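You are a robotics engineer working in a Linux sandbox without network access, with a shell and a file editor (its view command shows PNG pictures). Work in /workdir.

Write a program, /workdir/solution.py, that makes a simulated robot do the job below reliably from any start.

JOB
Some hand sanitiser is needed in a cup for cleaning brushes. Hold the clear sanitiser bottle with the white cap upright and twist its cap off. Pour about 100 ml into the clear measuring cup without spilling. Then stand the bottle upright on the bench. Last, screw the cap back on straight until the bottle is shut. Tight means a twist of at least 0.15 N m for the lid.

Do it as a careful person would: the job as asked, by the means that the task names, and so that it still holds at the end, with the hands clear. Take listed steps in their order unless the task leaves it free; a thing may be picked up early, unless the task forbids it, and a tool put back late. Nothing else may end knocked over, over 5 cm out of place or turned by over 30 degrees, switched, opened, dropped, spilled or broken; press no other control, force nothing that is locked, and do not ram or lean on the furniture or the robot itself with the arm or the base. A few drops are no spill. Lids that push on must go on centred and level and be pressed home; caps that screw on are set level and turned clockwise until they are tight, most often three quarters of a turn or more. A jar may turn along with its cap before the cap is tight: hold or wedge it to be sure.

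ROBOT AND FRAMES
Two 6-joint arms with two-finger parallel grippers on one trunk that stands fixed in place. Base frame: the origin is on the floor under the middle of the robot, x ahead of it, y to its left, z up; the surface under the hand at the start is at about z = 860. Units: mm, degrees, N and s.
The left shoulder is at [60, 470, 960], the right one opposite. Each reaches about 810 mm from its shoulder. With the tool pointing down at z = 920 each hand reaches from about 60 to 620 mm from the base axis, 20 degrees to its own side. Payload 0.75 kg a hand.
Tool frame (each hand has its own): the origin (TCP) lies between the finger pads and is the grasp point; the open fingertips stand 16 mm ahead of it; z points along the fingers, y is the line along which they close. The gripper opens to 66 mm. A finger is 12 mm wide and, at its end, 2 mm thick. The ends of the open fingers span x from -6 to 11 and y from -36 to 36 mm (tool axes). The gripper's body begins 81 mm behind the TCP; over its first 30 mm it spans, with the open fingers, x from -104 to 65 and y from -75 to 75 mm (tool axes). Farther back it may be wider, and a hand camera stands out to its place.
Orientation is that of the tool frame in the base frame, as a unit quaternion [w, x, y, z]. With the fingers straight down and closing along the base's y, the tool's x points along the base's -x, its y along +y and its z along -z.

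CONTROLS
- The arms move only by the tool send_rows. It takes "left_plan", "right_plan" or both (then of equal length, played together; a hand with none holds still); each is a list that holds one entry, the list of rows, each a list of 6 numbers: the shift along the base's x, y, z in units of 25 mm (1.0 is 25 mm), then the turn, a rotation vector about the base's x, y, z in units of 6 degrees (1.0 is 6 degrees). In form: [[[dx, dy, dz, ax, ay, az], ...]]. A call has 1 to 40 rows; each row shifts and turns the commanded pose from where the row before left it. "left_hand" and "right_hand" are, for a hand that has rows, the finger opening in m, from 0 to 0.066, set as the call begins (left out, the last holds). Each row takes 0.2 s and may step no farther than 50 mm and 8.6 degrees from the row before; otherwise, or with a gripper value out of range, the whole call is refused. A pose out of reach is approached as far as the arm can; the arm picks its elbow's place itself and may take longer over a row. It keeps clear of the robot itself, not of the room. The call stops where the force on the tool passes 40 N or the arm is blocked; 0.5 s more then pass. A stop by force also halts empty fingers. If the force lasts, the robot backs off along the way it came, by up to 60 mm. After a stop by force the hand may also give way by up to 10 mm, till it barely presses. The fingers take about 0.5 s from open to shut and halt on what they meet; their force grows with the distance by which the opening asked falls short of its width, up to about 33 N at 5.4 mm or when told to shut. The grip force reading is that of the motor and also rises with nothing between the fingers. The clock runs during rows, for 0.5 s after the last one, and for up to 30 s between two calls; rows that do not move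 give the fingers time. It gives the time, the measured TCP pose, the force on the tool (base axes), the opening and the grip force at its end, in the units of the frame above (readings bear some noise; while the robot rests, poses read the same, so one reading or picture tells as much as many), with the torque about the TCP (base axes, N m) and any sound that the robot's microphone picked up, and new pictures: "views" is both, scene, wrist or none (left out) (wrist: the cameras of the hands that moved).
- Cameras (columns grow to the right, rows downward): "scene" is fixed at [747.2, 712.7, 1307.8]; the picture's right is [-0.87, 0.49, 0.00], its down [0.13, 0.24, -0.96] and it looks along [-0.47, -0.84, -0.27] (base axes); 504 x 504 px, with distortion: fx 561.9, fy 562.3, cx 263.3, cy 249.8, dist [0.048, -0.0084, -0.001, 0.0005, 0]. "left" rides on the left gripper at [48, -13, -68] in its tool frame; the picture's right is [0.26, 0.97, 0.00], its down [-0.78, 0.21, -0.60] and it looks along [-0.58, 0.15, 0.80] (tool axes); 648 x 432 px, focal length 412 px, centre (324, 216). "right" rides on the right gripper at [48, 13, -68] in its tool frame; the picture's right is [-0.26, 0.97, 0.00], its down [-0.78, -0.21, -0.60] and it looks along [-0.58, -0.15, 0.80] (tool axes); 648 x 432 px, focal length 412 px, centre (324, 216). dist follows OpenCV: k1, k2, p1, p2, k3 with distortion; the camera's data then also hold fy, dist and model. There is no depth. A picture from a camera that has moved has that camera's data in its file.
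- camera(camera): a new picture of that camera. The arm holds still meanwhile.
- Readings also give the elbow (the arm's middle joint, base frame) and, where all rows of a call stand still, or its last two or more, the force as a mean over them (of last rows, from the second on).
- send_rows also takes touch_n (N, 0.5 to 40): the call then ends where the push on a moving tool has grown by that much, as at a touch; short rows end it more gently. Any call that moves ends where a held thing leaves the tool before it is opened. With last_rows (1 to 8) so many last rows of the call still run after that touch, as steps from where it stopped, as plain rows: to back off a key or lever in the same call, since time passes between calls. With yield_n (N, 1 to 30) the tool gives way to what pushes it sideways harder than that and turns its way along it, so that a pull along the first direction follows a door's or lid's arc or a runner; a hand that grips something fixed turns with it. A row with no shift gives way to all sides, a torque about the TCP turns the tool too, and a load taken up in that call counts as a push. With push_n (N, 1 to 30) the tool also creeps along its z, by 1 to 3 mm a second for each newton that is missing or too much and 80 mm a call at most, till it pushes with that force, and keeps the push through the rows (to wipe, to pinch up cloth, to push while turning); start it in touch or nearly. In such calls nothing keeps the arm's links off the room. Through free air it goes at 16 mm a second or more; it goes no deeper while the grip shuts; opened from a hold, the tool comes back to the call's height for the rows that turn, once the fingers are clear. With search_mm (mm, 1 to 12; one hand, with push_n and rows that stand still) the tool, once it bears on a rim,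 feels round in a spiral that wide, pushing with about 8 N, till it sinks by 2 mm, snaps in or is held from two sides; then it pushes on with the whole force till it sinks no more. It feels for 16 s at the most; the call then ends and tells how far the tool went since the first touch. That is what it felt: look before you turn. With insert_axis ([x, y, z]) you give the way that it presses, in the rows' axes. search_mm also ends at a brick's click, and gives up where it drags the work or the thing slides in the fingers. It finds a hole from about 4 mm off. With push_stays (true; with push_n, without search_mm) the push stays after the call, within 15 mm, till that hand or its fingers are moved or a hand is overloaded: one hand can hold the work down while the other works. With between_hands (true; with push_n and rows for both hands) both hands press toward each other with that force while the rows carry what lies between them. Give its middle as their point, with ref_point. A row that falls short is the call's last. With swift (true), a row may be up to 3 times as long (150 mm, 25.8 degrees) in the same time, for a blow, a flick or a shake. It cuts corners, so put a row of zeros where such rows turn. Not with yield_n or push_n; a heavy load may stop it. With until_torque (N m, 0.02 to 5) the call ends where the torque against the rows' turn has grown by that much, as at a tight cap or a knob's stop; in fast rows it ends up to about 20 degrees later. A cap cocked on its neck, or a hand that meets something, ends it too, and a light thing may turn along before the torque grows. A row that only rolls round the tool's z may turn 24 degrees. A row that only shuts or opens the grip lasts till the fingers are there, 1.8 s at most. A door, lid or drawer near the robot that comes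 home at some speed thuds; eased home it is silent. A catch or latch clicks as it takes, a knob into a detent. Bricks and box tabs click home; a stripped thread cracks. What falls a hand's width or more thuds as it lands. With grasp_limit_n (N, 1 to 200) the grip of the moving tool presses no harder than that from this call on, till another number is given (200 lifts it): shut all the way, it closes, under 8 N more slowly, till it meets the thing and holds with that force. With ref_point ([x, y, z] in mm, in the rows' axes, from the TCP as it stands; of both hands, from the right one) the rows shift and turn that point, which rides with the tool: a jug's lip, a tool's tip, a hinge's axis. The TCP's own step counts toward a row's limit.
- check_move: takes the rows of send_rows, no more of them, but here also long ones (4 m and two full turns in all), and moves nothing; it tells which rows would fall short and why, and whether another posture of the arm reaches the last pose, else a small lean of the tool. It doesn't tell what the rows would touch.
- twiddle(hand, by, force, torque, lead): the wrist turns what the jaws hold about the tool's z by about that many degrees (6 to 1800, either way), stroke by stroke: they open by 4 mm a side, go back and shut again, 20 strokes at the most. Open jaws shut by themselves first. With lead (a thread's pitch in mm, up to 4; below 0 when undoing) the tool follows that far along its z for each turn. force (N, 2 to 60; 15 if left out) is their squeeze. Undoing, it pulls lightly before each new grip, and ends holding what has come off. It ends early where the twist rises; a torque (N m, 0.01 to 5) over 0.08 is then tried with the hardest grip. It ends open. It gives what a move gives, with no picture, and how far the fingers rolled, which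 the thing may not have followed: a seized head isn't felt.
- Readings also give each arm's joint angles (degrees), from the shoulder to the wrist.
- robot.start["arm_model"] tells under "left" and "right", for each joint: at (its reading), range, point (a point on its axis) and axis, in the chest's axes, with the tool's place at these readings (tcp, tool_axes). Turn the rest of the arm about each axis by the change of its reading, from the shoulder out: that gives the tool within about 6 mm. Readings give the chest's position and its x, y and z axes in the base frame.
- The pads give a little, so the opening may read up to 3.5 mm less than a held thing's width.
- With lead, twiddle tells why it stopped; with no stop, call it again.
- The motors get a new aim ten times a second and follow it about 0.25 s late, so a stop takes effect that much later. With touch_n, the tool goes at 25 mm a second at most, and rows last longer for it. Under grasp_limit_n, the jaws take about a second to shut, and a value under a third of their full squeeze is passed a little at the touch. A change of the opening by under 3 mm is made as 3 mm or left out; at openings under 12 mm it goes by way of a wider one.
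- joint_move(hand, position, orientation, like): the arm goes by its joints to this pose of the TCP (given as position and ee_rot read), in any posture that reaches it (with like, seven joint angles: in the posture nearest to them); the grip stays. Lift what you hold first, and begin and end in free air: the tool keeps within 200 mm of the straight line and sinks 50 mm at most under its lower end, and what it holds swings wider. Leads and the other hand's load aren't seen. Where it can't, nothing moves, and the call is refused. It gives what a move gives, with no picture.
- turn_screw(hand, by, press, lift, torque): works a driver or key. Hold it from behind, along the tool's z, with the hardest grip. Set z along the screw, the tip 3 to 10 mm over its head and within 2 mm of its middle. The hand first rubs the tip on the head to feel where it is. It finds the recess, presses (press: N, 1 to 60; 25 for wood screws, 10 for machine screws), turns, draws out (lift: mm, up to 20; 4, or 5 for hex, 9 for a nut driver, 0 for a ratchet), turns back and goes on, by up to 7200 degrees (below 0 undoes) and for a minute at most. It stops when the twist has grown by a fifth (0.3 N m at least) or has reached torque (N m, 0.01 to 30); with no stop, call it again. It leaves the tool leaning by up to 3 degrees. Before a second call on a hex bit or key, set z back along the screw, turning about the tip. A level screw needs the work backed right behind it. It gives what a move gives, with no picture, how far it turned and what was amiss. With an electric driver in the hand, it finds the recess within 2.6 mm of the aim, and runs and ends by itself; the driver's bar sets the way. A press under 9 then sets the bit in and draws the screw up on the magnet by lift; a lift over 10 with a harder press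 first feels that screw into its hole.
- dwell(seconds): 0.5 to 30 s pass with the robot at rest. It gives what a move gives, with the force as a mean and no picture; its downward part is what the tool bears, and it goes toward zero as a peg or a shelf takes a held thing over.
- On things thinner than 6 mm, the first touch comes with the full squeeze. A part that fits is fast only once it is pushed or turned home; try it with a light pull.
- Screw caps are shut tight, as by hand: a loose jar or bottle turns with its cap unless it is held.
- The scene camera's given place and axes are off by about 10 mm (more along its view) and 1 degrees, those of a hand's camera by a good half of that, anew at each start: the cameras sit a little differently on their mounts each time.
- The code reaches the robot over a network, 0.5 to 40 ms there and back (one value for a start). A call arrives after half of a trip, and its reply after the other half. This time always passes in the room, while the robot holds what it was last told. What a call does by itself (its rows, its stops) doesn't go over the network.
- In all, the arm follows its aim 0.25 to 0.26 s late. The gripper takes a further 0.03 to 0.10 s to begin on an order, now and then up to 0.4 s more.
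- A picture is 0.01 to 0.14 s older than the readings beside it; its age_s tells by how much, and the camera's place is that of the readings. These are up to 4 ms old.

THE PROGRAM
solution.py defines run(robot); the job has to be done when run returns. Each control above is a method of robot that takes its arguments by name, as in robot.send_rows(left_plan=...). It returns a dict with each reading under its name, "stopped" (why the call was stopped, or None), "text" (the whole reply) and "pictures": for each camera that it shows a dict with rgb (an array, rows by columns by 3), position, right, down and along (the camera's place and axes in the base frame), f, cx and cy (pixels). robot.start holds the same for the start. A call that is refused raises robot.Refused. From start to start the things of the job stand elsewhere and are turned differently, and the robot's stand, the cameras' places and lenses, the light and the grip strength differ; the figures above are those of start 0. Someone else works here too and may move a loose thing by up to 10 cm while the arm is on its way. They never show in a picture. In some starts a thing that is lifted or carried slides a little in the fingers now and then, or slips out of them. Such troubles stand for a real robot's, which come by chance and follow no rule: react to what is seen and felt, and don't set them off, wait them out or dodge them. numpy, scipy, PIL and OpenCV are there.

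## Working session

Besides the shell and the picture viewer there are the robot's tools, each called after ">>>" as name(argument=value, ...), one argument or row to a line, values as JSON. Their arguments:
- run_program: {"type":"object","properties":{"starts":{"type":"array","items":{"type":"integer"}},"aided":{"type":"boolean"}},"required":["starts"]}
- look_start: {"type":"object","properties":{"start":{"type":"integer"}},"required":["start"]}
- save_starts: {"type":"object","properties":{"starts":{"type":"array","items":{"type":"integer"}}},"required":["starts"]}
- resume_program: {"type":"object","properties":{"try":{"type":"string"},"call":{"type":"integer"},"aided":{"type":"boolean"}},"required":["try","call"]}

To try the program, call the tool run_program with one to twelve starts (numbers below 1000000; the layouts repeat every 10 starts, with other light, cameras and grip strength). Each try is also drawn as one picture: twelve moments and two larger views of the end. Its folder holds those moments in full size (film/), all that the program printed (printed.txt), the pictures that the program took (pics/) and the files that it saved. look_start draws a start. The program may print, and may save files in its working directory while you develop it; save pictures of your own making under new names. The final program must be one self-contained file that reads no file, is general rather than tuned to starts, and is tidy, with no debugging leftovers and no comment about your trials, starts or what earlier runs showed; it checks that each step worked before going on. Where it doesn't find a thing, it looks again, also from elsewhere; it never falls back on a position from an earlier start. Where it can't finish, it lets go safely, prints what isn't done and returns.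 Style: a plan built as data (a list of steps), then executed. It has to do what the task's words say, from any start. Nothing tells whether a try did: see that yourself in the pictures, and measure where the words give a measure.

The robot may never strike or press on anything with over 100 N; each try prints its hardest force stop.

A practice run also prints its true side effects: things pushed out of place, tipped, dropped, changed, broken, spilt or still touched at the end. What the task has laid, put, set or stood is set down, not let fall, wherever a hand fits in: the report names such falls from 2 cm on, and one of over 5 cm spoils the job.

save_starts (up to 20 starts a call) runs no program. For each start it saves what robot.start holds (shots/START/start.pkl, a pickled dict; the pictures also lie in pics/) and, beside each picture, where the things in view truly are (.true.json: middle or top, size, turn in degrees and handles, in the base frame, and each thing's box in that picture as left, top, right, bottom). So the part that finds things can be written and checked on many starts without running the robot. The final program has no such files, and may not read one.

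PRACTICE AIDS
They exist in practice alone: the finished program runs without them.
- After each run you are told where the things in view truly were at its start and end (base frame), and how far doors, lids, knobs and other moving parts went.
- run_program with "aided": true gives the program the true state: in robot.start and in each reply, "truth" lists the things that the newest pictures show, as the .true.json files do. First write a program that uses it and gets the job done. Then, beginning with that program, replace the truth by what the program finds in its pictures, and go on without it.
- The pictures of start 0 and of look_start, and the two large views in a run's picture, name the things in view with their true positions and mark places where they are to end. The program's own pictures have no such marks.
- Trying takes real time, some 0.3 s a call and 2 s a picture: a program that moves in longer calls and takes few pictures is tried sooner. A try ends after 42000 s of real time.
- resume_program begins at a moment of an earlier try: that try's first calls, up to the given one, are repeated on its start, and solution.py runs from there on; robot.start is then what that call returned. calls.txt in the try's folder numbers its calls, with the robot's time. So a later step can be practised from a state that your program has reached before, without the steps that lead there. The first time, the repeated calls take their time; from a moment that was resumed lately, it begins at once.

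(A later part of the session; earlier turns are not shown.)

```bash
cd /workdir && ls && wc -l src/*.py
```

```text
__pycache__
build.py
devlib.py
dv.py
exp1.py
exp2.py
exp3.py
fing.pkl
fing.py
fitm.py
harness.py
lg.py
main.py
mont.py
pics
plot.py
runs
sfm.py
shots
solution.py
src
start0
survey_design.py
survey_opt.py
t1.py
t2.py
t3.py
t4.py
t5.py
t6.py
t7.py
t_cal.py
view
   15 src/0_head.py
  143 src/a_geometry.py
  258 src/b_calib.py
  119 src/c_edges.py
  135 src/d_motion.py
  205 src/e_plan.py
  875 total
```

```bash
cd /workdir && cat src/0_head.py src/a_geometry.py src/b_calib.py
```

```text
"""Uncap a sanitiser bottle, pour 100 ml into the clear measuring cup, stand it down and cap it.

Lengths are in mm and angles in degrees, in the robot's base frame.
"""
import math

import cv2
import numpy as np
from scipy import linalg, ndimage, optimize, sparse, spatial
from scipy.spatial.transform import Rotation

BENCH = 860.0
BOTTLE_RADIUS, BOTTLE_HEIGHT, MOUTH_RADIUS = 28.0, 178.0, 12.0
CAP_RADIUS, CAP_HEIGHT, SHUT_HEIGHT = 14.0, 16.0, 181.0
CUP_RADIUS, CUP_HEIGHT = 40.0, 95.0
# ---------------------------------------------------------------- geometry

UP = np.array([0.0, 0.0, 1.0])


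def turn(vector):
    """Rotation matrix of a rotation vector given in degrees."""
    return cv2.Rodrigues(np.radians(np.asarray(vector, float)))[0]


def turn_of(matrix):
    """Rotation vector, in degrees, of a rotation matrix."""
    return np.degrees(Rotation.from_matrix(matrix).as_rotvec())


def about_y(angle):
    c, s = math.cos(math.radians(angle)), math.sin(math.radians(angle))
    return np.array([[c, 0, s], [0, 1, 0], [-s, 0, c]])


def about_z(angle):
    c, s = math.cos(math.radians(angle)), math.sin(math.radians(angle))
    return np.array([[c, -s, 0], [s, c, 0], [0, 0, 1]])


def unit(v):
    return v / np.linalg.norm(v, axis=-1, keepdims=True)


def heading_of(v):
    return math.degrees(math.atan2(v[1], v[0]))


def toward(heading):
    return about_z(heading)[:, 0]


def angle_between(a, b):
    return math.degrees(math.acos(np.clip(unit(a) @ unit(b), -1, 1)))


def align(a, b):
    """The least rotation that takes direction a to direction b."""
    axis = np.cross(a, b)
    return turn(axis / (np.linalg.norm(axis) + 1e-12) * angle_between(a, b))


def cross_matrices(v):
    m = np.zeros(v.shape[:-1] + (3, 3))
    m[..., 0, 1], m[..., 0, 2], m[..., 1, 2] = -v[..., 2], v[..., 1], -v[..., 0]
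    return m - np.swapaxes(m, -1, -2)


class Pose:
    """A place p and axes R."""

    def __init__(self, p, R=None):
        self.p = np.array(p, float)
        self.R = np.eye(3) if R is None else R

    def __mul__(self, other):
        return Pose(self.p + self.R @ other.p, self.R @ other.R)

    def inverse(self):
        return Pose(-self.R.T @ self.p, self.R.T)

    def to_world(self, points):
        return np.asarray(points) @ self.R.T + self.p

    def to_local(self, points):
        return (np.asarray(points) - self.p) @ self.R

    def shifted(self, by):
        return Pose(self.p + by, self.R)

    def turned(self, rotation, about):
        return Pose(about + rotation @ (self.p - about), rotation @ self.R)

    def step_to(self, other):
        """Shift (mm) and turn (degrees) that lead to the other pose."""
        return np.r_[other.p - self.p, turn_of(other.R @ self.R.T)]

    def stepped(self, step):
        return Pose(self.p + step[:3], turn(step[3:]) @ self.R)


def tool_axes(heading, pitch, roll=0.0):
    """Axes of a tool that points along a heading, pitched down from level and rolled."""
    return about_z(heading) @ about_y(90 + pitch) @ about_z(roll)


# ---------------------------------------------------------------- kinematics

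SIDE = {"left": -1, "right": 1}
OTHER = {"left": "right", "right": "left"}
SHOULDER = {"left": np.array([60.0, 470.0, 960.0]), "right": np.array([60.0, -470.0, 960.0])}
UPPER_ARM = np.array([59.55, 0.0, 300.0])
FOREARM = 300.0
WRIST_TO_TCP = 200.0
JOINT_LOW = np.array([-175, -104, 2, -175, -105, -175])
JOINT_HIGH = np.array([175, 70, 178, 175, 126, 175])


def chain(hand, q):
    """A point on each joint's axis, the axes, and the tool's pose at joint angles q."""
    shoulder = SHOULDER[hand]
    upper = about_z(q[0]) @ about_y(q[1])
    elbow = shoulder + upper @ UPPER_ARM
    fore = upper @ about_y(q[2]) @ about_z(q[3])
    wrist = elbow + fore[:, 2] * FOREARM
    R = fore @ about_y(q[4]) @ about_z(q[5])
    points = np.array([shoulder, shoulder, elbow, wrist, wrist, wrist])
    axes = np.array([UP, upper[:, 1], upper[:, 1], fore[:, 2], fore[:, 1], R[:, 2]])
    return points, axes, Pose(wrist + R[:, 2] * WRIST_TO_TCP, R)


def forward(hand, q):
    return chain(hand, q)[2]


def joints_for(hand, pose, near=None):
    """Elbow-up joint angles for a tool pose, or None where it is out of reach."""
    d = pose.p - pose.R[:, 2] * WRIST_TO_TCP - SHOULDER[hand]
    upper = np.linalg.norm(UPPER_ARM)
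    crook = math.degrees(math.atan2(UPPER_ARM[0], UPPER_ARM[2]))
    cosine = (d @ d - upper ** 2 - FOREARM ** 2) / (2 * upper * FOREARM)
    if abs(cosine) > 1:
        return None
    bend = math.acos(cosine)
    lean = math.atan2(math.hypot(d[0], d[1]), d[2])
    lean -= math.atan2(FOREARM * math.sin(bend), upper + FOREARM * cosine)
    arm = [heading_of(d), math.degrees(lean) - crook, math.degrees(bend) + crook]
    M = (about_z(arm[0]) @ about_y(arm[1] + arm[2])).T @ pose.R
    wrist = np.degrees([math.atan2(M[1, 2], M[0, 2]), math.acos(np.clip(M[2, 2], -1, 1)),
                        math.atan2(M[2, 1], -M[2, 0])])
    flipped = (wrist * [1, -1, 1] + [360, 180, 360]) % 360 - 180
    forearm_roll = 0.0 if near is None else near[3]
    return np.r_[arm, min((wrist, flipped), key=lambda w: abs(w[0] - forearm_roll))]


def joint_room(q):
    """Degrees left to the nearest joint limit."""
    return -np.inf if q is None else min((q - JOINT_LOW).min(), (JOINT_HIGH - q).min())
# ---------------------------------------------------------------- pictures and self-calibration

# The two corners of each open fingertip in the right tool's frame; the left hand is its mirror image.
TIP_CORNERS = np.array([[7.1, -33.1, 17.4], [-3.0, -32.8, 16.8], [7.1, 33.2, 17.6], [-2.7, 32.7, 16.7]])


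class View:
    """One picture of a hand's camera. read is the camera's pose as reported, pose the calibrated one."""

    def __init__(self, hand, picture, joints):
        self.hand, self.joints = hand, joints
        self.rgb = np.ascontiguousarray(picture["rgb"])
        self.f = picture["f"]
        self.centre = np.array([picture["cx"], picture["cy"]], float) - 0.5
        if picture.get("dist") is not None:
            K = np.array([[self.f, 0, self.centre[0]], [0, picture.get("fy", self.f), self.centre[1]], [0, 0, 1]])
            square = K.copy()
            square[1, 1] = self.f
            self.rgb = cv2.undistort(self.rgb, K, np.asarray(picture["dist"], float), None, square)
        u, _, vt = np.linalg.svd(np.c_[picture["right"], picture["down"], picture["along"]])
        self.read = self.pose = Pose(picture["position"], u @ vt)
        self.stray = np.zeros(6)
        self.free = np.ones(self.rgb.shape[:2], np.uint8)

    def find_features(self):
        grey = (0.6 * self.rgb.min(2) + 0.4 * self.rgb.mean(2)).astype(np.uint8)
        sift = cv2.SIFT_create(nfeatures=1000, contrastThreshold=0.015, enable_precise_upscale=True)
        keys, looks = sift.detectAndCompute(grey, cv2.erode(self.free, np.ones((9, 9))))
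        looks = np.zeros((0, 128), np.float32) if looks is None else looks
        self.looks = np.sqrt(looks / (looks.sum(1, keepdims=True) + 1e-6))
        self.spots = (np.array([k.pt for k in keys]).reshape(-1, 2) - self.centre) / self.f

    def project(self, points):
        c = self.pose.to_local(points)
        return c[..., :2] / np.maximum(c[..., 2:], 1e-3) * self.f + self.centre

    def rays(self, pixels):
        x = (np.asarray(pixels, float) - self.centre) / self.f
        return unit(np.concatenate([x, np.ones(x.shape[:-1] + (1,))], -1) @ self.pose.R.T)

    def shades(self, blur, colour):
        """The blurred picture in one mix of colours, about 1 on the bench and NaN where a finger is in the way."""
        shades = cv2.GaussianBlur(self.rgb @ np.float32(colour), (0, 0), blur)
        shades /= np.percentile(self.rgb[::4, ::4, 1], 80) + 1
        shades[self.free == 0] = np.nan
        return shades

    def sample(self, image, points):
        """An image's values where the points fall in this view, NaN outside it."""
        pixels = self.project(points).astype(np.float32)
        flat = pixels.reshape(-1, 2)
        padded = np.resize(flat, (len(flat) // 1024 + 1, 1024, 2))
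        values = cv2.remap(image, padded, None, cv2.INTER_LINEAR, borderValue=(np.nan,) * 4)
        return values.reshape((-1,) + image.shape[2:])[:len(flat)].reshape(pixels.shape[:-1] + image.shape[2:])


def find_fingers(views):
    """What stays dark in all views of one hand: the pixels free of it, and the fingertips' corners."""
    mirror = SIDE[views[0].hand]
    grey = np.max([v.rgb.min(2) for v in views], 0)[:, ::mirror]
    dark = (grey < np.percentile(grey, [8, 65]).mean()).astype(np.uint8)
    outlines = sorted(cv2.findContours(dark, cv2.RETR_EXTERNAL, cv2.CHAIN_APPROX_NONE)[0], key=cv2.contourArea)[-2:]
    free = cv2.erode(cv2.drawContours(np.ones_like(dark), outlines, -1, 0, -1), np.ones((9, 9)))
    outlines.sort(key=lambda outline: outline[:, 0, 0].mean())
    corners = []
    for outline, ahead, way in zip(outlines, ((0.3, -1), (-0.85, -0.5)), (-1, 1)):
        outline = outline[:, 0].astype(np.float32)
        outline = np.roll(outline, -np.argmax(outline @ ahead), 0)[::way]
        edges = []
        for a, b in ((-80, -12), (6, 26), (50, 120)):
            dx, dy, x, y = cv2.fitLine(outline[a:b], cv2.DIST_HUBER, 0, 0.01, 0.01).ravel()
            outward = np.array([-dy, dx]) * np.sign((outline[b] - outline[a]) @ (dx, dy)) * way
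            edges.append([*outward, -outward @ (x, y) - 0.45])
        corners += [np.cross(a, b) for a, b in zip(edges, edges[1:])]
    corners = np.array(corners)[:, :2] / np.array(corners)[:, 2:]
    if mirror < 0:
        corners[:, 0] = grey.shape[1] - 1 - corners[:, 0]
    return np.ascontiguousarray(free[:, ::mirror]), corners


def matches(a, b):
    """Index pairs of the features that two views share."""
    if a.pose.R[:, 2] @ b.pose.R[:, 2] < 0.45 or min(len(a.spots), len(b.spots)) < 10:
        return []
    alike = a.looks @ b.looks.T
    i, j = np.arange(len(alike)), alike.argmax(1)
    best, mutual = alike[i, j], alike.argmax(0)[j] == i
    alike[i, j] = -1
    keep = mutual & (1 - best < 0.64 * (1 - alike.max(1)))
    i, j = i[keep], j[keep]
    rays_a, rays_b = a.rays(a.spots[i] * a.f + a.centre), b.rays(b.spots[j] * b.f + b.centre)
    keep = np.abs(np.cross(rays_a, rays_b) @ unit(b.pose.p - a.pose.p + 1e-6)) < 0.15
    i, j = i[keep], j[keep]
    if len(i) < 10:
        return []
    _, inliers = cv2.findEssentialMat(a.spots[i], b.spots[j], np.eye(3), cv2.RANSAC, 0.999, 1.2 / a.f)
    if inliers is None or inliers.sum() < 9 or inliers.mean() < 0.5:
        return []
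    keep = inliers.ravel() > 0
    return list(zip(i[keep], j[keep]))


def lens_slope(c):
    """Derivative of the picture's coordinates (as tangents) by points c in the camera's frame."""
    slope = np.zeros((len(c), 2, 3))
    slope[:, 0, 0] = slope[:, 1, 1] = 1
    slope[:, :, 2] = -c[:, :2] / c[:, 2:]
    return slope / c[:, 2, None, None]


class Calibration:
    """Finds, by bundle adjustment, each joint's zero error and how each camera really sits."""

    SLOTS = {"left": slice(0, 12), "right": slice(12, 24)}
    SPREAD = np.array(2 * [0.7, 0.7, 1, 2, 2, 2, 4, 4, 7, 0.35, 0.35, 0.35])
    STRAY_SPREAD = np.array([0.5, 0.5, 0.5, 0.08, 0.08, 0.08])

    def __init__(self, mounts):
        self.mounts = mounts
        self.errors = np.zeros(24)
        self.views, self.links = [], []
        self.free, self.tips = {}, {}
        self.points = np.zeros((0, 3))

    def joint_errors(self, hand):
        return self.errors[self.SLOTS[hand]][:6]

    def _mount_error(self, hand):
        error = self.errors[self.SLOTS[hand]][6:]
        return Pose(error[:3], turn(error[3:]))

    def camera(self, hand):
        """The camera's pose in its tool's frame."""
        return self.mounts[hand] * self._mount_error(hand)

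    def true_pose(self, hand, joints, read):
        """Where something that rides on the hand is, given where it is read to be."""
        return forward(hand, joints + self.joint_errors(hand)) * forward(hand, joints).inverse() * read

    def place(self, view):
        """Set the view's pose from the errors; return its derivative by them (mm and radians)."""
        pose = self.true_pose(view.hand, view.joints, view.read)
        view.pose = (pose * self._mount_error(view.hand)).stepped(view.stray)
        points, axes, _ = chain(view.hand, view.joints + self.joint_errors(view.hand))
        by_joints = np.radians(np.c_[np.cross(axes, pose.p - points), axes].T)
        return np.c_[by_joints, linalg.block_diag(pose.R, np.radians(pose.R))]

    def add(self, views):
        """Take in views of both hands with open fingers."""
        for hand in SIDE:
            own = [v for v in self.views + views if v.hand == hand]
            self.free[hand], corners = find_fingers(own)
            self.tips[hand] = (corners - own[0].centre) / own[0].f
        for view in views:
            view.free = self.free[view.hand]
            view.find_features()
            self.place(view)
            n = len(self.views)
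            for k, other in enumerate(self.views):
                self.links += [((n, i), (k, j)) for i, j in matches(view, other)]
            self.views.append(view)

    def _tracks(self):
        root = {}

        def find(x):
            while root.setdefault(x, x) != x:
                root[x] = x = root[root[x]]
            return x

        for a, b in self.links:
            root[find(a)] = find(b)
        groups = {}
        for x in list(root):
            groups.setdefault(find(x), []).append(x)
        return [g for g in groups.values() if len({k for k, _ in g}) == len(g)]

    def _fingertip_terms(self, size, scale):
        """Weighted misses of the fingertips' corners, and their derivative by the errors."""
        misses, slopes = [], []
        for hand, seen in self.tips.items():
            c = self.camera(hand).to_local(TIP_CORNERS * [1, SIDE[hand], 1])
            miss = c[:, :2] / c[:, 2:] - seen
            weight = ((2 * scale / 400) ** 2 + (miss ** 2).sum(1, keepdims=True)) ** -0.5
            by_mount = np.concatenate([-lens_slope(c), lens_slope(c) @ np.radians(cross_matrices(c))], 2)
            slope = np.zeros((8, size))
            slope[:, self.SLOTS[hand]][:, 6:] = (by_mount * weight[:, None]).reshape(8, 6)
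            misses.append((miss * weight).ravel())
            slopes.append(slope)
        return np.concatenate(misses), np.concatenate(slopes)

    def solve(self, rounds=18):
        """Robust Gauss-Newton on the errors, a small stray pose per view, and the points.

        Returns how many sightings of the points fit.
        """
        views, tracks = self.views, self._tracks()
        if len(tracks) < 20:
            return 0
        seen_in = np.array([k for track in tracks for k, _ in track])
        which = np.repeat(np.arange(len(tracks)), [len(track) for track in tracks])
        spots = np.array([views[k].spots[i] for track in tracks for k, i in track])
        focal = np.array([v.f for v in views])[seen_in, None]
        first = np.flatnonzero(np.r_[True, np.diff(which) > 0])
        home_p = np.array([v.pose.p for v in views])[seen_in[first]]
        home_R = np.array([v.pose.R for v in views])[seen_in[first]]
        X = np.c_[spots[first], np.full(len(tracks), 1 / 800)]  # direction and inverse depth from home
        n, size = len(views), 24 + 6 * len(views)
        prior = np.r_[self.SPREAD, np.tile(self.STRAY_SPREAD, n)] ** -2.0
        rows = np.arange(2 * len(spots)).reshape(-1, 2, 1)

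        def spread_out(blocks, index, count):
            width = blocks.shape[2]
            r, c = np.broadcast_arrays(rows, index[:, None, None] * width + np.arange(width))
            return sparse.csr_matrix((blocks.ravel(), (r.ravel(), c.ravel())), (rows.size, count * width))

        for k in range(rounds):
            slopes = np.zeros((6 * n, size))
            for i, v in enumerate(views):
                slopes[6 * i:6 * i + 6, self.SLOTS[v.hand]] = self.place(v)
            slopes[:, 24:] = np.diag(np.tile([1, 1, 1] + 3 * [math.radians(1)], n))
            P = np.array([v.pose.p for v in views])[seen_in]
            R = np.array([v.pose.R for v in views])[seen_in]
            basis = np.concatenate([home_R[which][:, :, :2], (home_p[which] - P)[:, :, None]], 2)
            d = np.einsum("nij,nj->ni", basis, X[which]) + home_R[which][:, :, 2]
            c = np.einsum("nji,nj->ni", R, d)
            c[:, 2] = np.maximum(c[:, 2], 0.02)
            miss = (c[:, :2] / c[:, 2:] - spots) * focal
            distance = np.linalg.norm(miss, axis=1)
            scale = max(0.5, 40 * 0.65 ** k)
            weight = (scale ** 2 + distance ** 2) ** -0.5
            by_d = lens_slope(c) * (focal[:, 0] * weight)[:, None, None] @ R.transpose(0, 2, 1)
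            by_point = by_d @ basis
            by_view = np.concatenate([-by_d * X[which, 2, None, None], by_d @ cross_matrices(d)], 2)
            A, B = spread_out(by_view, seen_in, n), spread_out(by_point, which, len(X))
            residual = (miss * weight[:, None]).ravel()
            own = np.add.reduceat(by_point.transpose(0, 2, 1) @ by_point, first) + np.diag([1e-2, 1e-2, 1e4])
            own = np.linalg.inv(own)
            own_inverse = sparse.bsr_matrix((own, np.arange(len(X)), np.arange(len(X) + 1)))
            shared = A.T @ B
            tip_miss, tip_slope = self._fingertip_terms(size, scale)
            H = slopes.T @ (A.T @ A - shared @ own_inverse @ shared.T).toarray() @ slopes
            H += np.diag(prior) + tip_slope.T @ tip_slope
            g = slopes.T @ (A.T @ residual - shared @ (own_inverse @ (B.T @ residual)))
            g += prior * np.r_[self.errors, np.ravel([v.stray for v in views])] + tip_slope.T @ tip_miss
            step = -np.linalg.solve(H, g) * (k >= 2)
            X -= (own_inverse @ (B.T @ residual + shared.T @ (slopes @ step))).reshape(-1, 3)
            X[:, 2] = np.clip(X[:, 2], 1e-5, 1 / 60)
            self.errors += step[:24]
            for v, change in zip(views, step[24:].reshape(-1, 6)):
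                v.stray = v.stray + change
        for v in views:
            self.place(v)
        good = distance < 1.2
        sure = (np.bincount(which, good) >= 3) & (np.sqrt(own[:, 2, 2]) / X[:, 2] ** 2 < 6)
        points = home_p + np.einsum("nij,nj->ni", home_R, np.c_[X[:, :2], np.ones(len(X))]) / X[:, 2:]
        self.points = points[sure]
        return int(good.sum())
```

```bash
cd /workdir && cat src/c_edges.py src/d_motion.py
```

```text
# ---------------------------------------------------------------- outlines of round things

# An outline is a list of points on a thing's circles or sides, a row each: radius, height,
# azimuth from the camera's side (NaN-free for circles), 1 for a side, and the expected contrast
# (1: brighter inside, -1: darker inside, 0: either).
GREY, WHITENESS, REDNESS = (0.33, 0.34, 0.33), (0.0, 0.2, 0.8), (1.0, 0.3, -0.3)


def arc(radius, height, contrast, first=-180, last=180, count=24):
    azimuths = first + (np.arange(count) + 0.5) * (last - first) / count
    return np.array([[radius, height, a, 0, contrast] for a in azimuths], float)


def sides(low, high, contrast, count=6):
    """Both sides of a cone between two (radius, height) pairs."""
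    return np.array([[r, z, a, 1, contrast] for r, z in np.linspace(low, high, count) for a in (-90, 90)], float)


def trace(view, outline, centres, axis=UP):
    """The outline's points for each centre, and outward steps of one pixel across it."""
    radius, height, azimuth, is_side = outline.T[:4]
    centres = np.reshape(centres, (-1, 1, 3))
    eye = view.pose.p - centres
    rise = eye @ axis
    flat = eye - rise[..., None] * axis
    distance = np.linalg.norm(flat, axis=-1) + 1e-6
    near = flat / distance[..., None]
    across = np.cross(axis, near)
    azimuth = np.radians(azimuth) + 0 * distance
    if is_side.any():
        flare = np.polyfit(height[is_side > 0], radius[is_side > 0], 1)
        grazing = np.arccos(np.clip(np.polyval(flare, rise) / distance, -1, 1))
        azimuth = np.where(is_side, np.sign(azimuth) * grazing, azimuth)
    cos, sin = np.cos(azimuth)[..., None], np.sin(azimuth)[..., None]
    outward = cos * near + sin * across
    points = centres + radius[:, None] * outward + height[:, None] * axis
    rays = points - view.pose.p
    normals = unit(np.cross(np.where(is_side[:, None], axis, cos * across - sin * near), rays))
    normals *= np.sign((normals * outward).sum(-1, keepdims=True))
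    return points, normals * (rays @ view.pose.R[:, 2:]) / view.f


def signed(contrast, expected):
    return np.where(expected == 0, np.abs(contrast), contrast * expected)


def evidence(views, outline, centres, reach, colour=GREY, faint=0.06, axis=UP):
    """For each centre, how well (up to 1) the outline lies on edges within reach mm, over the views."""
    total, count = np.zeros(len(centres)), np.zeros(len(centres))
    for view in views:
        middle = view.project(centres + axis * outline[:, 1].mean())
        inside = np.flatnonzero((np.abs(middle - view.centre) < view.centre + 20).all(1))
        if len(inside):
            distance = np.median(np.linalg.norm(centres[inside] - view.pose.p, axis=1))
            shades = view.shades(max(0.8, 0.6 * reach * view.f / distance), colour)
            points, normals = trace(view, outline, centres[inside], axis)
            normals = unit(normals) * reach
            contrast = view.sample(shades, points - normals) - view.sample(shades, points + normals)
            total[inside] += np.nansum(np.tanh(signed(contrast, outline[:, 4]) / faint), 1) / len(outline)
            count[inside] += np.isfinite(contrast).mean(1)
    return total / (count + 0.15 * len(views))


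def grid(centre, half, step):
    """Points round a centre, so far to either side along each axis."""
    axes = [np.arange(-(h // step), h // step + 1) * step for h in half]
    return np.stack(np.meshgrid(*axes, indexing="ij"), -1).reshape(-1, 3) + centre


def peaks(centres, scores, apart, count):
    """The best centres with their scores, none within so many mm of a better one."""
    found, scores = [], scores.copy()
    while len(found) < count and np.isfinite(scores).any():
        k = np.argmax(scores)
        found.append((scores[k], centres[k]))
        scores[np.linalg.norm(centres - centres[k], axis=1) < apart] = -np.inf
    return found


def fit(views, model, start, spread, colour=GREY, faint=0.02, reach=5):
    """Numbers, about spread from start, that lay model(numbers) = (outline, centre, axis) on the edges.

    Returns them with the share of the outline's visible points that lie on an edge.
    """
    x, spread = np.array(start, float), np.array(spread, float)
    images = [view.shades(0.9, colour) for view in views]
    share = 0.0
    for pixels in (reach, reach, 3, 2, 2):
        steps = np.arange(-pixels - 1.5, pixels + 1.6, 0.5)
        slopes, misses, weights = [], [], []
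        for view, image in zip(views, images):
            outline = model(x)[0]
            (points,), (normals,) = trace(view, *model(x))
            profile = view.sample(image, points[:, None] + steps[:, None] * normals[:, None])
            seen = np.isfinite(profile).all(1)
            edge = signed(profile[seen, :-4] - profile[seen, 4:], outline[seen, 4:])
            k = np.argmax(edge[:, 1:-1] * np.exp(-0.5 * (steps[3:-3] / pixels) ** 2), 1) + 1
            before, peak, after = (edge[np.arange(len(k)), k + i] for i in (-1, 0, 1))
            nudge = np.clip((after - before) / (2 * np.maximum(2 * peak - before - after, 1e-6)), -1, 1)
            moved = np.array([trace(view, *model(x + 0.1 * e))[0][0] - points for e in np.eye(len(x))]) / 0.1
            slopes.append(((moved * normals).sum(2) / (normals ** 2).sum(1)).T[seen])
            misses.append(steps[k + 2] + 0.5 * nudge)
            weights.append(np.clip(peak / faint - 0.5, 0, 1))
        slopes, misses, weights = (np.concatenate(a) for a in (slopes, misses, weights))
        if len(misses) < 8:
            return x, 0.0
        step = np.zeros(len(x))
        for scale in (pixels, 1.5, 0.7, 0.7):
            weighted = slopes.T * weights / (scale ** 2 + (misses - slopes @ step) ** 2) / 4
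            step = np.linalg.solve(weighted @ slopes + np.diag(spread ** -2.0),
                                   weighted @ misses + (start - x) / spread ** 2)
        x += step
        share = np.mean(weights * (np.abs(misses - slopes @ step) < 1.2))
    return x, share


def fit_place(views, outline, centre, spread, axis=UP, **options):
    """The centre, near the given one, at which a rigid outline fits best."""
    return fit(views, lambda x: (outline, x, axis), centre, spread, **options)
# ---------------------------------------------------------------- moving the arms

DEAD_BAND = np.array([0.3, 1.7, 0.9, 0.1, 0.3, 0.1])  # command that a joint's friction swallows on reversing
SAG = np.array([0.0, -1.0, -0.5, 0.0, 0.0, 0.0])  # how far the command leads a joint, friction aside
STILL = [0.0] * 6


class Trouble(Exception):
    """A step did not work out."""


def between(a, b, shift=25.0, rotation=5.0):
    """Poses on the straight way from a to b, at most so far apart; a itself is left out."""
    step = a.step_to(b)
    n = math.ceil(max(np.linalg.norm(step[:3]) / shift, np.linalg.norm(step[3:]) / rotation, 1e-6))
    return [a.stepped(step * k / n) for k in range(1, n + 1)]


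def densify(poses, shift=25.0, rotation=5.0):
    return [p for a, b in zip(poses, poses[1:]) for p in between(a, b, shift, rotation)]


class Rig:
    """The robot, spoken to in true (calibrated) poses."""

    def __init__(self, robot):
        self.robot, self.now = robot, robot.start
        self.calibration = Calibration({hand: self.read_pose(hand).inverse() * self.view_of(hand, self.now).read
                                        for hand in SIDE})
        self.slack = {hand: np.zeros(6) for hand in SIDE}
        self.aim = {hand: self.read_pose(hand) for hand in SIDE}

    def call(self, control, **arguments):
        reply = getattr(self.robot, control)(**arguments)
        if "left_position" in reply:
            self.now = reply
        return reply

    # readings

    def joints(self, hand):
        q, s = self.now[hand + "_joint angles"], SIDE[hand]
        return np.array([s * q[0], q[1], q[3], s * q[4], q[5], s * q[6]], float)

    def read_pose(self, hand):
        w, x, y, z = self.now[hand + "_ee_rot"]
        return Pose(self.now[hand + "_position"], Rotation.from_quat([x, y, z, w]).as_matrix())

    def pose(self, hand):
        return self.calibration.true_pose(hand, self.joints(hand), self.read_pose(hand))

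    def gap(self, hand):
        return self.now[hand + "_finger_gap"]

    def view_of(self, hand, reply):
        return View(hand, reply["pictures"][hand], self.joints(hand))

    def look(self, hand):
        """A new calibrated picture from a hand's camera."""
        view = self.view_of(hand, self.call("camera", camera=hand))
        view.free = self.calibration.free.get(hand, view.free)
        self.calibration.place(view)
        return view

    # moves

    def _motor_angles(self, hand, pose, near):
        q = joints_for(hand, pose, near)
        if joint_room(q) < 0:
            raise Trouble("the %s hand cannot reach where it has to go" % hand)
        return q - self.calibration.joint_errors(hand)

    def _rows(self, hand, poses):
        """Rows along the poses, with the dead band added wherever a joint reverses."""
        q = turned_at = joints_for(hand, self.read_pose(hand), self.joints(hand))
        commanded = joints_for(hand, self.aim[hand], q)
        lead, rows = commanded - q - self.slack[hand], []
        for pose in poses:
            q = self._motor_angles(hand, pose, q)
            moves = np.abs(q - turned_at) > 0.08
            self.slack[hand] = np.where(moves, np.sign(q - turned_at) * DEAD_BAND / 2, self.slack[hand])
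            turned_at = np.where(moves, q, turned_at)
            for target in between(self.aim[hand], forward(hand, q + lead + self.slack[hand]), 48, 8.4):
                rows.append((self.aim[hand].step_to(target) / [25, 25, 25, 6, 6, 6]).tolist())
                self.aim[hand] = target
        return rows

    def _guess_aim(self, hand):
        """After rows that did not run to their end, the command lies just ahead of the arm."""
        self.aim[hand] = forward(hand, self.joints(hand) + SAG + self.slack[hand])

    def follow(self, paths, shift=25.0, rotation=5.0, rest=0, **options):
        """Take hands straight through lists of poses, then rest for so many rows."""
        plans = {hand: self._rows(hand, densify([self.pose(hand)] + list(poses), shift, rotation))
                 for hand, poses in paths.items()}
        n = max(len(rows) for rows in plans.values()) + rest
        for k in range(0, n, 40):
            chunk = {hand + "_plan": [(rows + [STILL] * (n - len(rows)))[k:k + 40]] for hand, rows in plans.items()}
            reply = self.call("send_rows", **chunk, **options)
            if reply["stopped"] or "short by" in reply["text"]:
                for hand in plans:
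                    self._guess_aim(hand)
                break
        return reply

    def go(self, hand, *poses, **options):
        """A move through free air."""
        reply = self.follow({hand: poses}, **options)
        if reply["stopped"]:
            raise Trouble("the %s hand was stopped: %s" % (hand, reply["stopped"]))

    def settle(self, hand, pose, within=1.2, tilt=0.6, tries=6):
        """Creep onto a pose in free air; true if it got there."""
        for k in range(tries + 1):
            miss = self.pose(hand).step_to(pose)
            if np.linalg.norm(miss[:3]) < within and np.linalg.norm(miss[3:]) < tilt:
                return True
            if k < tries:
                self.go(hand, pose, shift=10, rest=1)
        return False

    def swing(self, hand, pose):
        """Go to a pose joint by joint, which may pass a straight wrist."""
        q, s = self._motor_angles(hand, pose, None), SIDE[hand]
        slack = np.sign(q - self.joints(hand)) * DEAD_BAND / 2
        aim = forward(hand, q)
        x, y, z, w = Rotation.from_matrix(aim.R).as_quat().tolist()
        like = np.array([s * q[0], q[1], 0, q[2], s * q[3], q[4], s * q[5]]).tolist()
        reply = self.call("joint_move", hand=hand, position=aim.p.tolist(), orientation=[w, x, y, z], like=like)
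        self.aim[hand], self.slack[hand] = aim, slack
        if reply["stopped"]:
            raise Trouble("the %s arm was stopped: %s" % (hand, reply["stopped"]))

    def fingers(self, hand, opening, rows=3, **options):
        return self.call("send_rows", **{hand + "_plan": [[STILL] * rows], hand + "_hand": opening / 1000}, **options)
```

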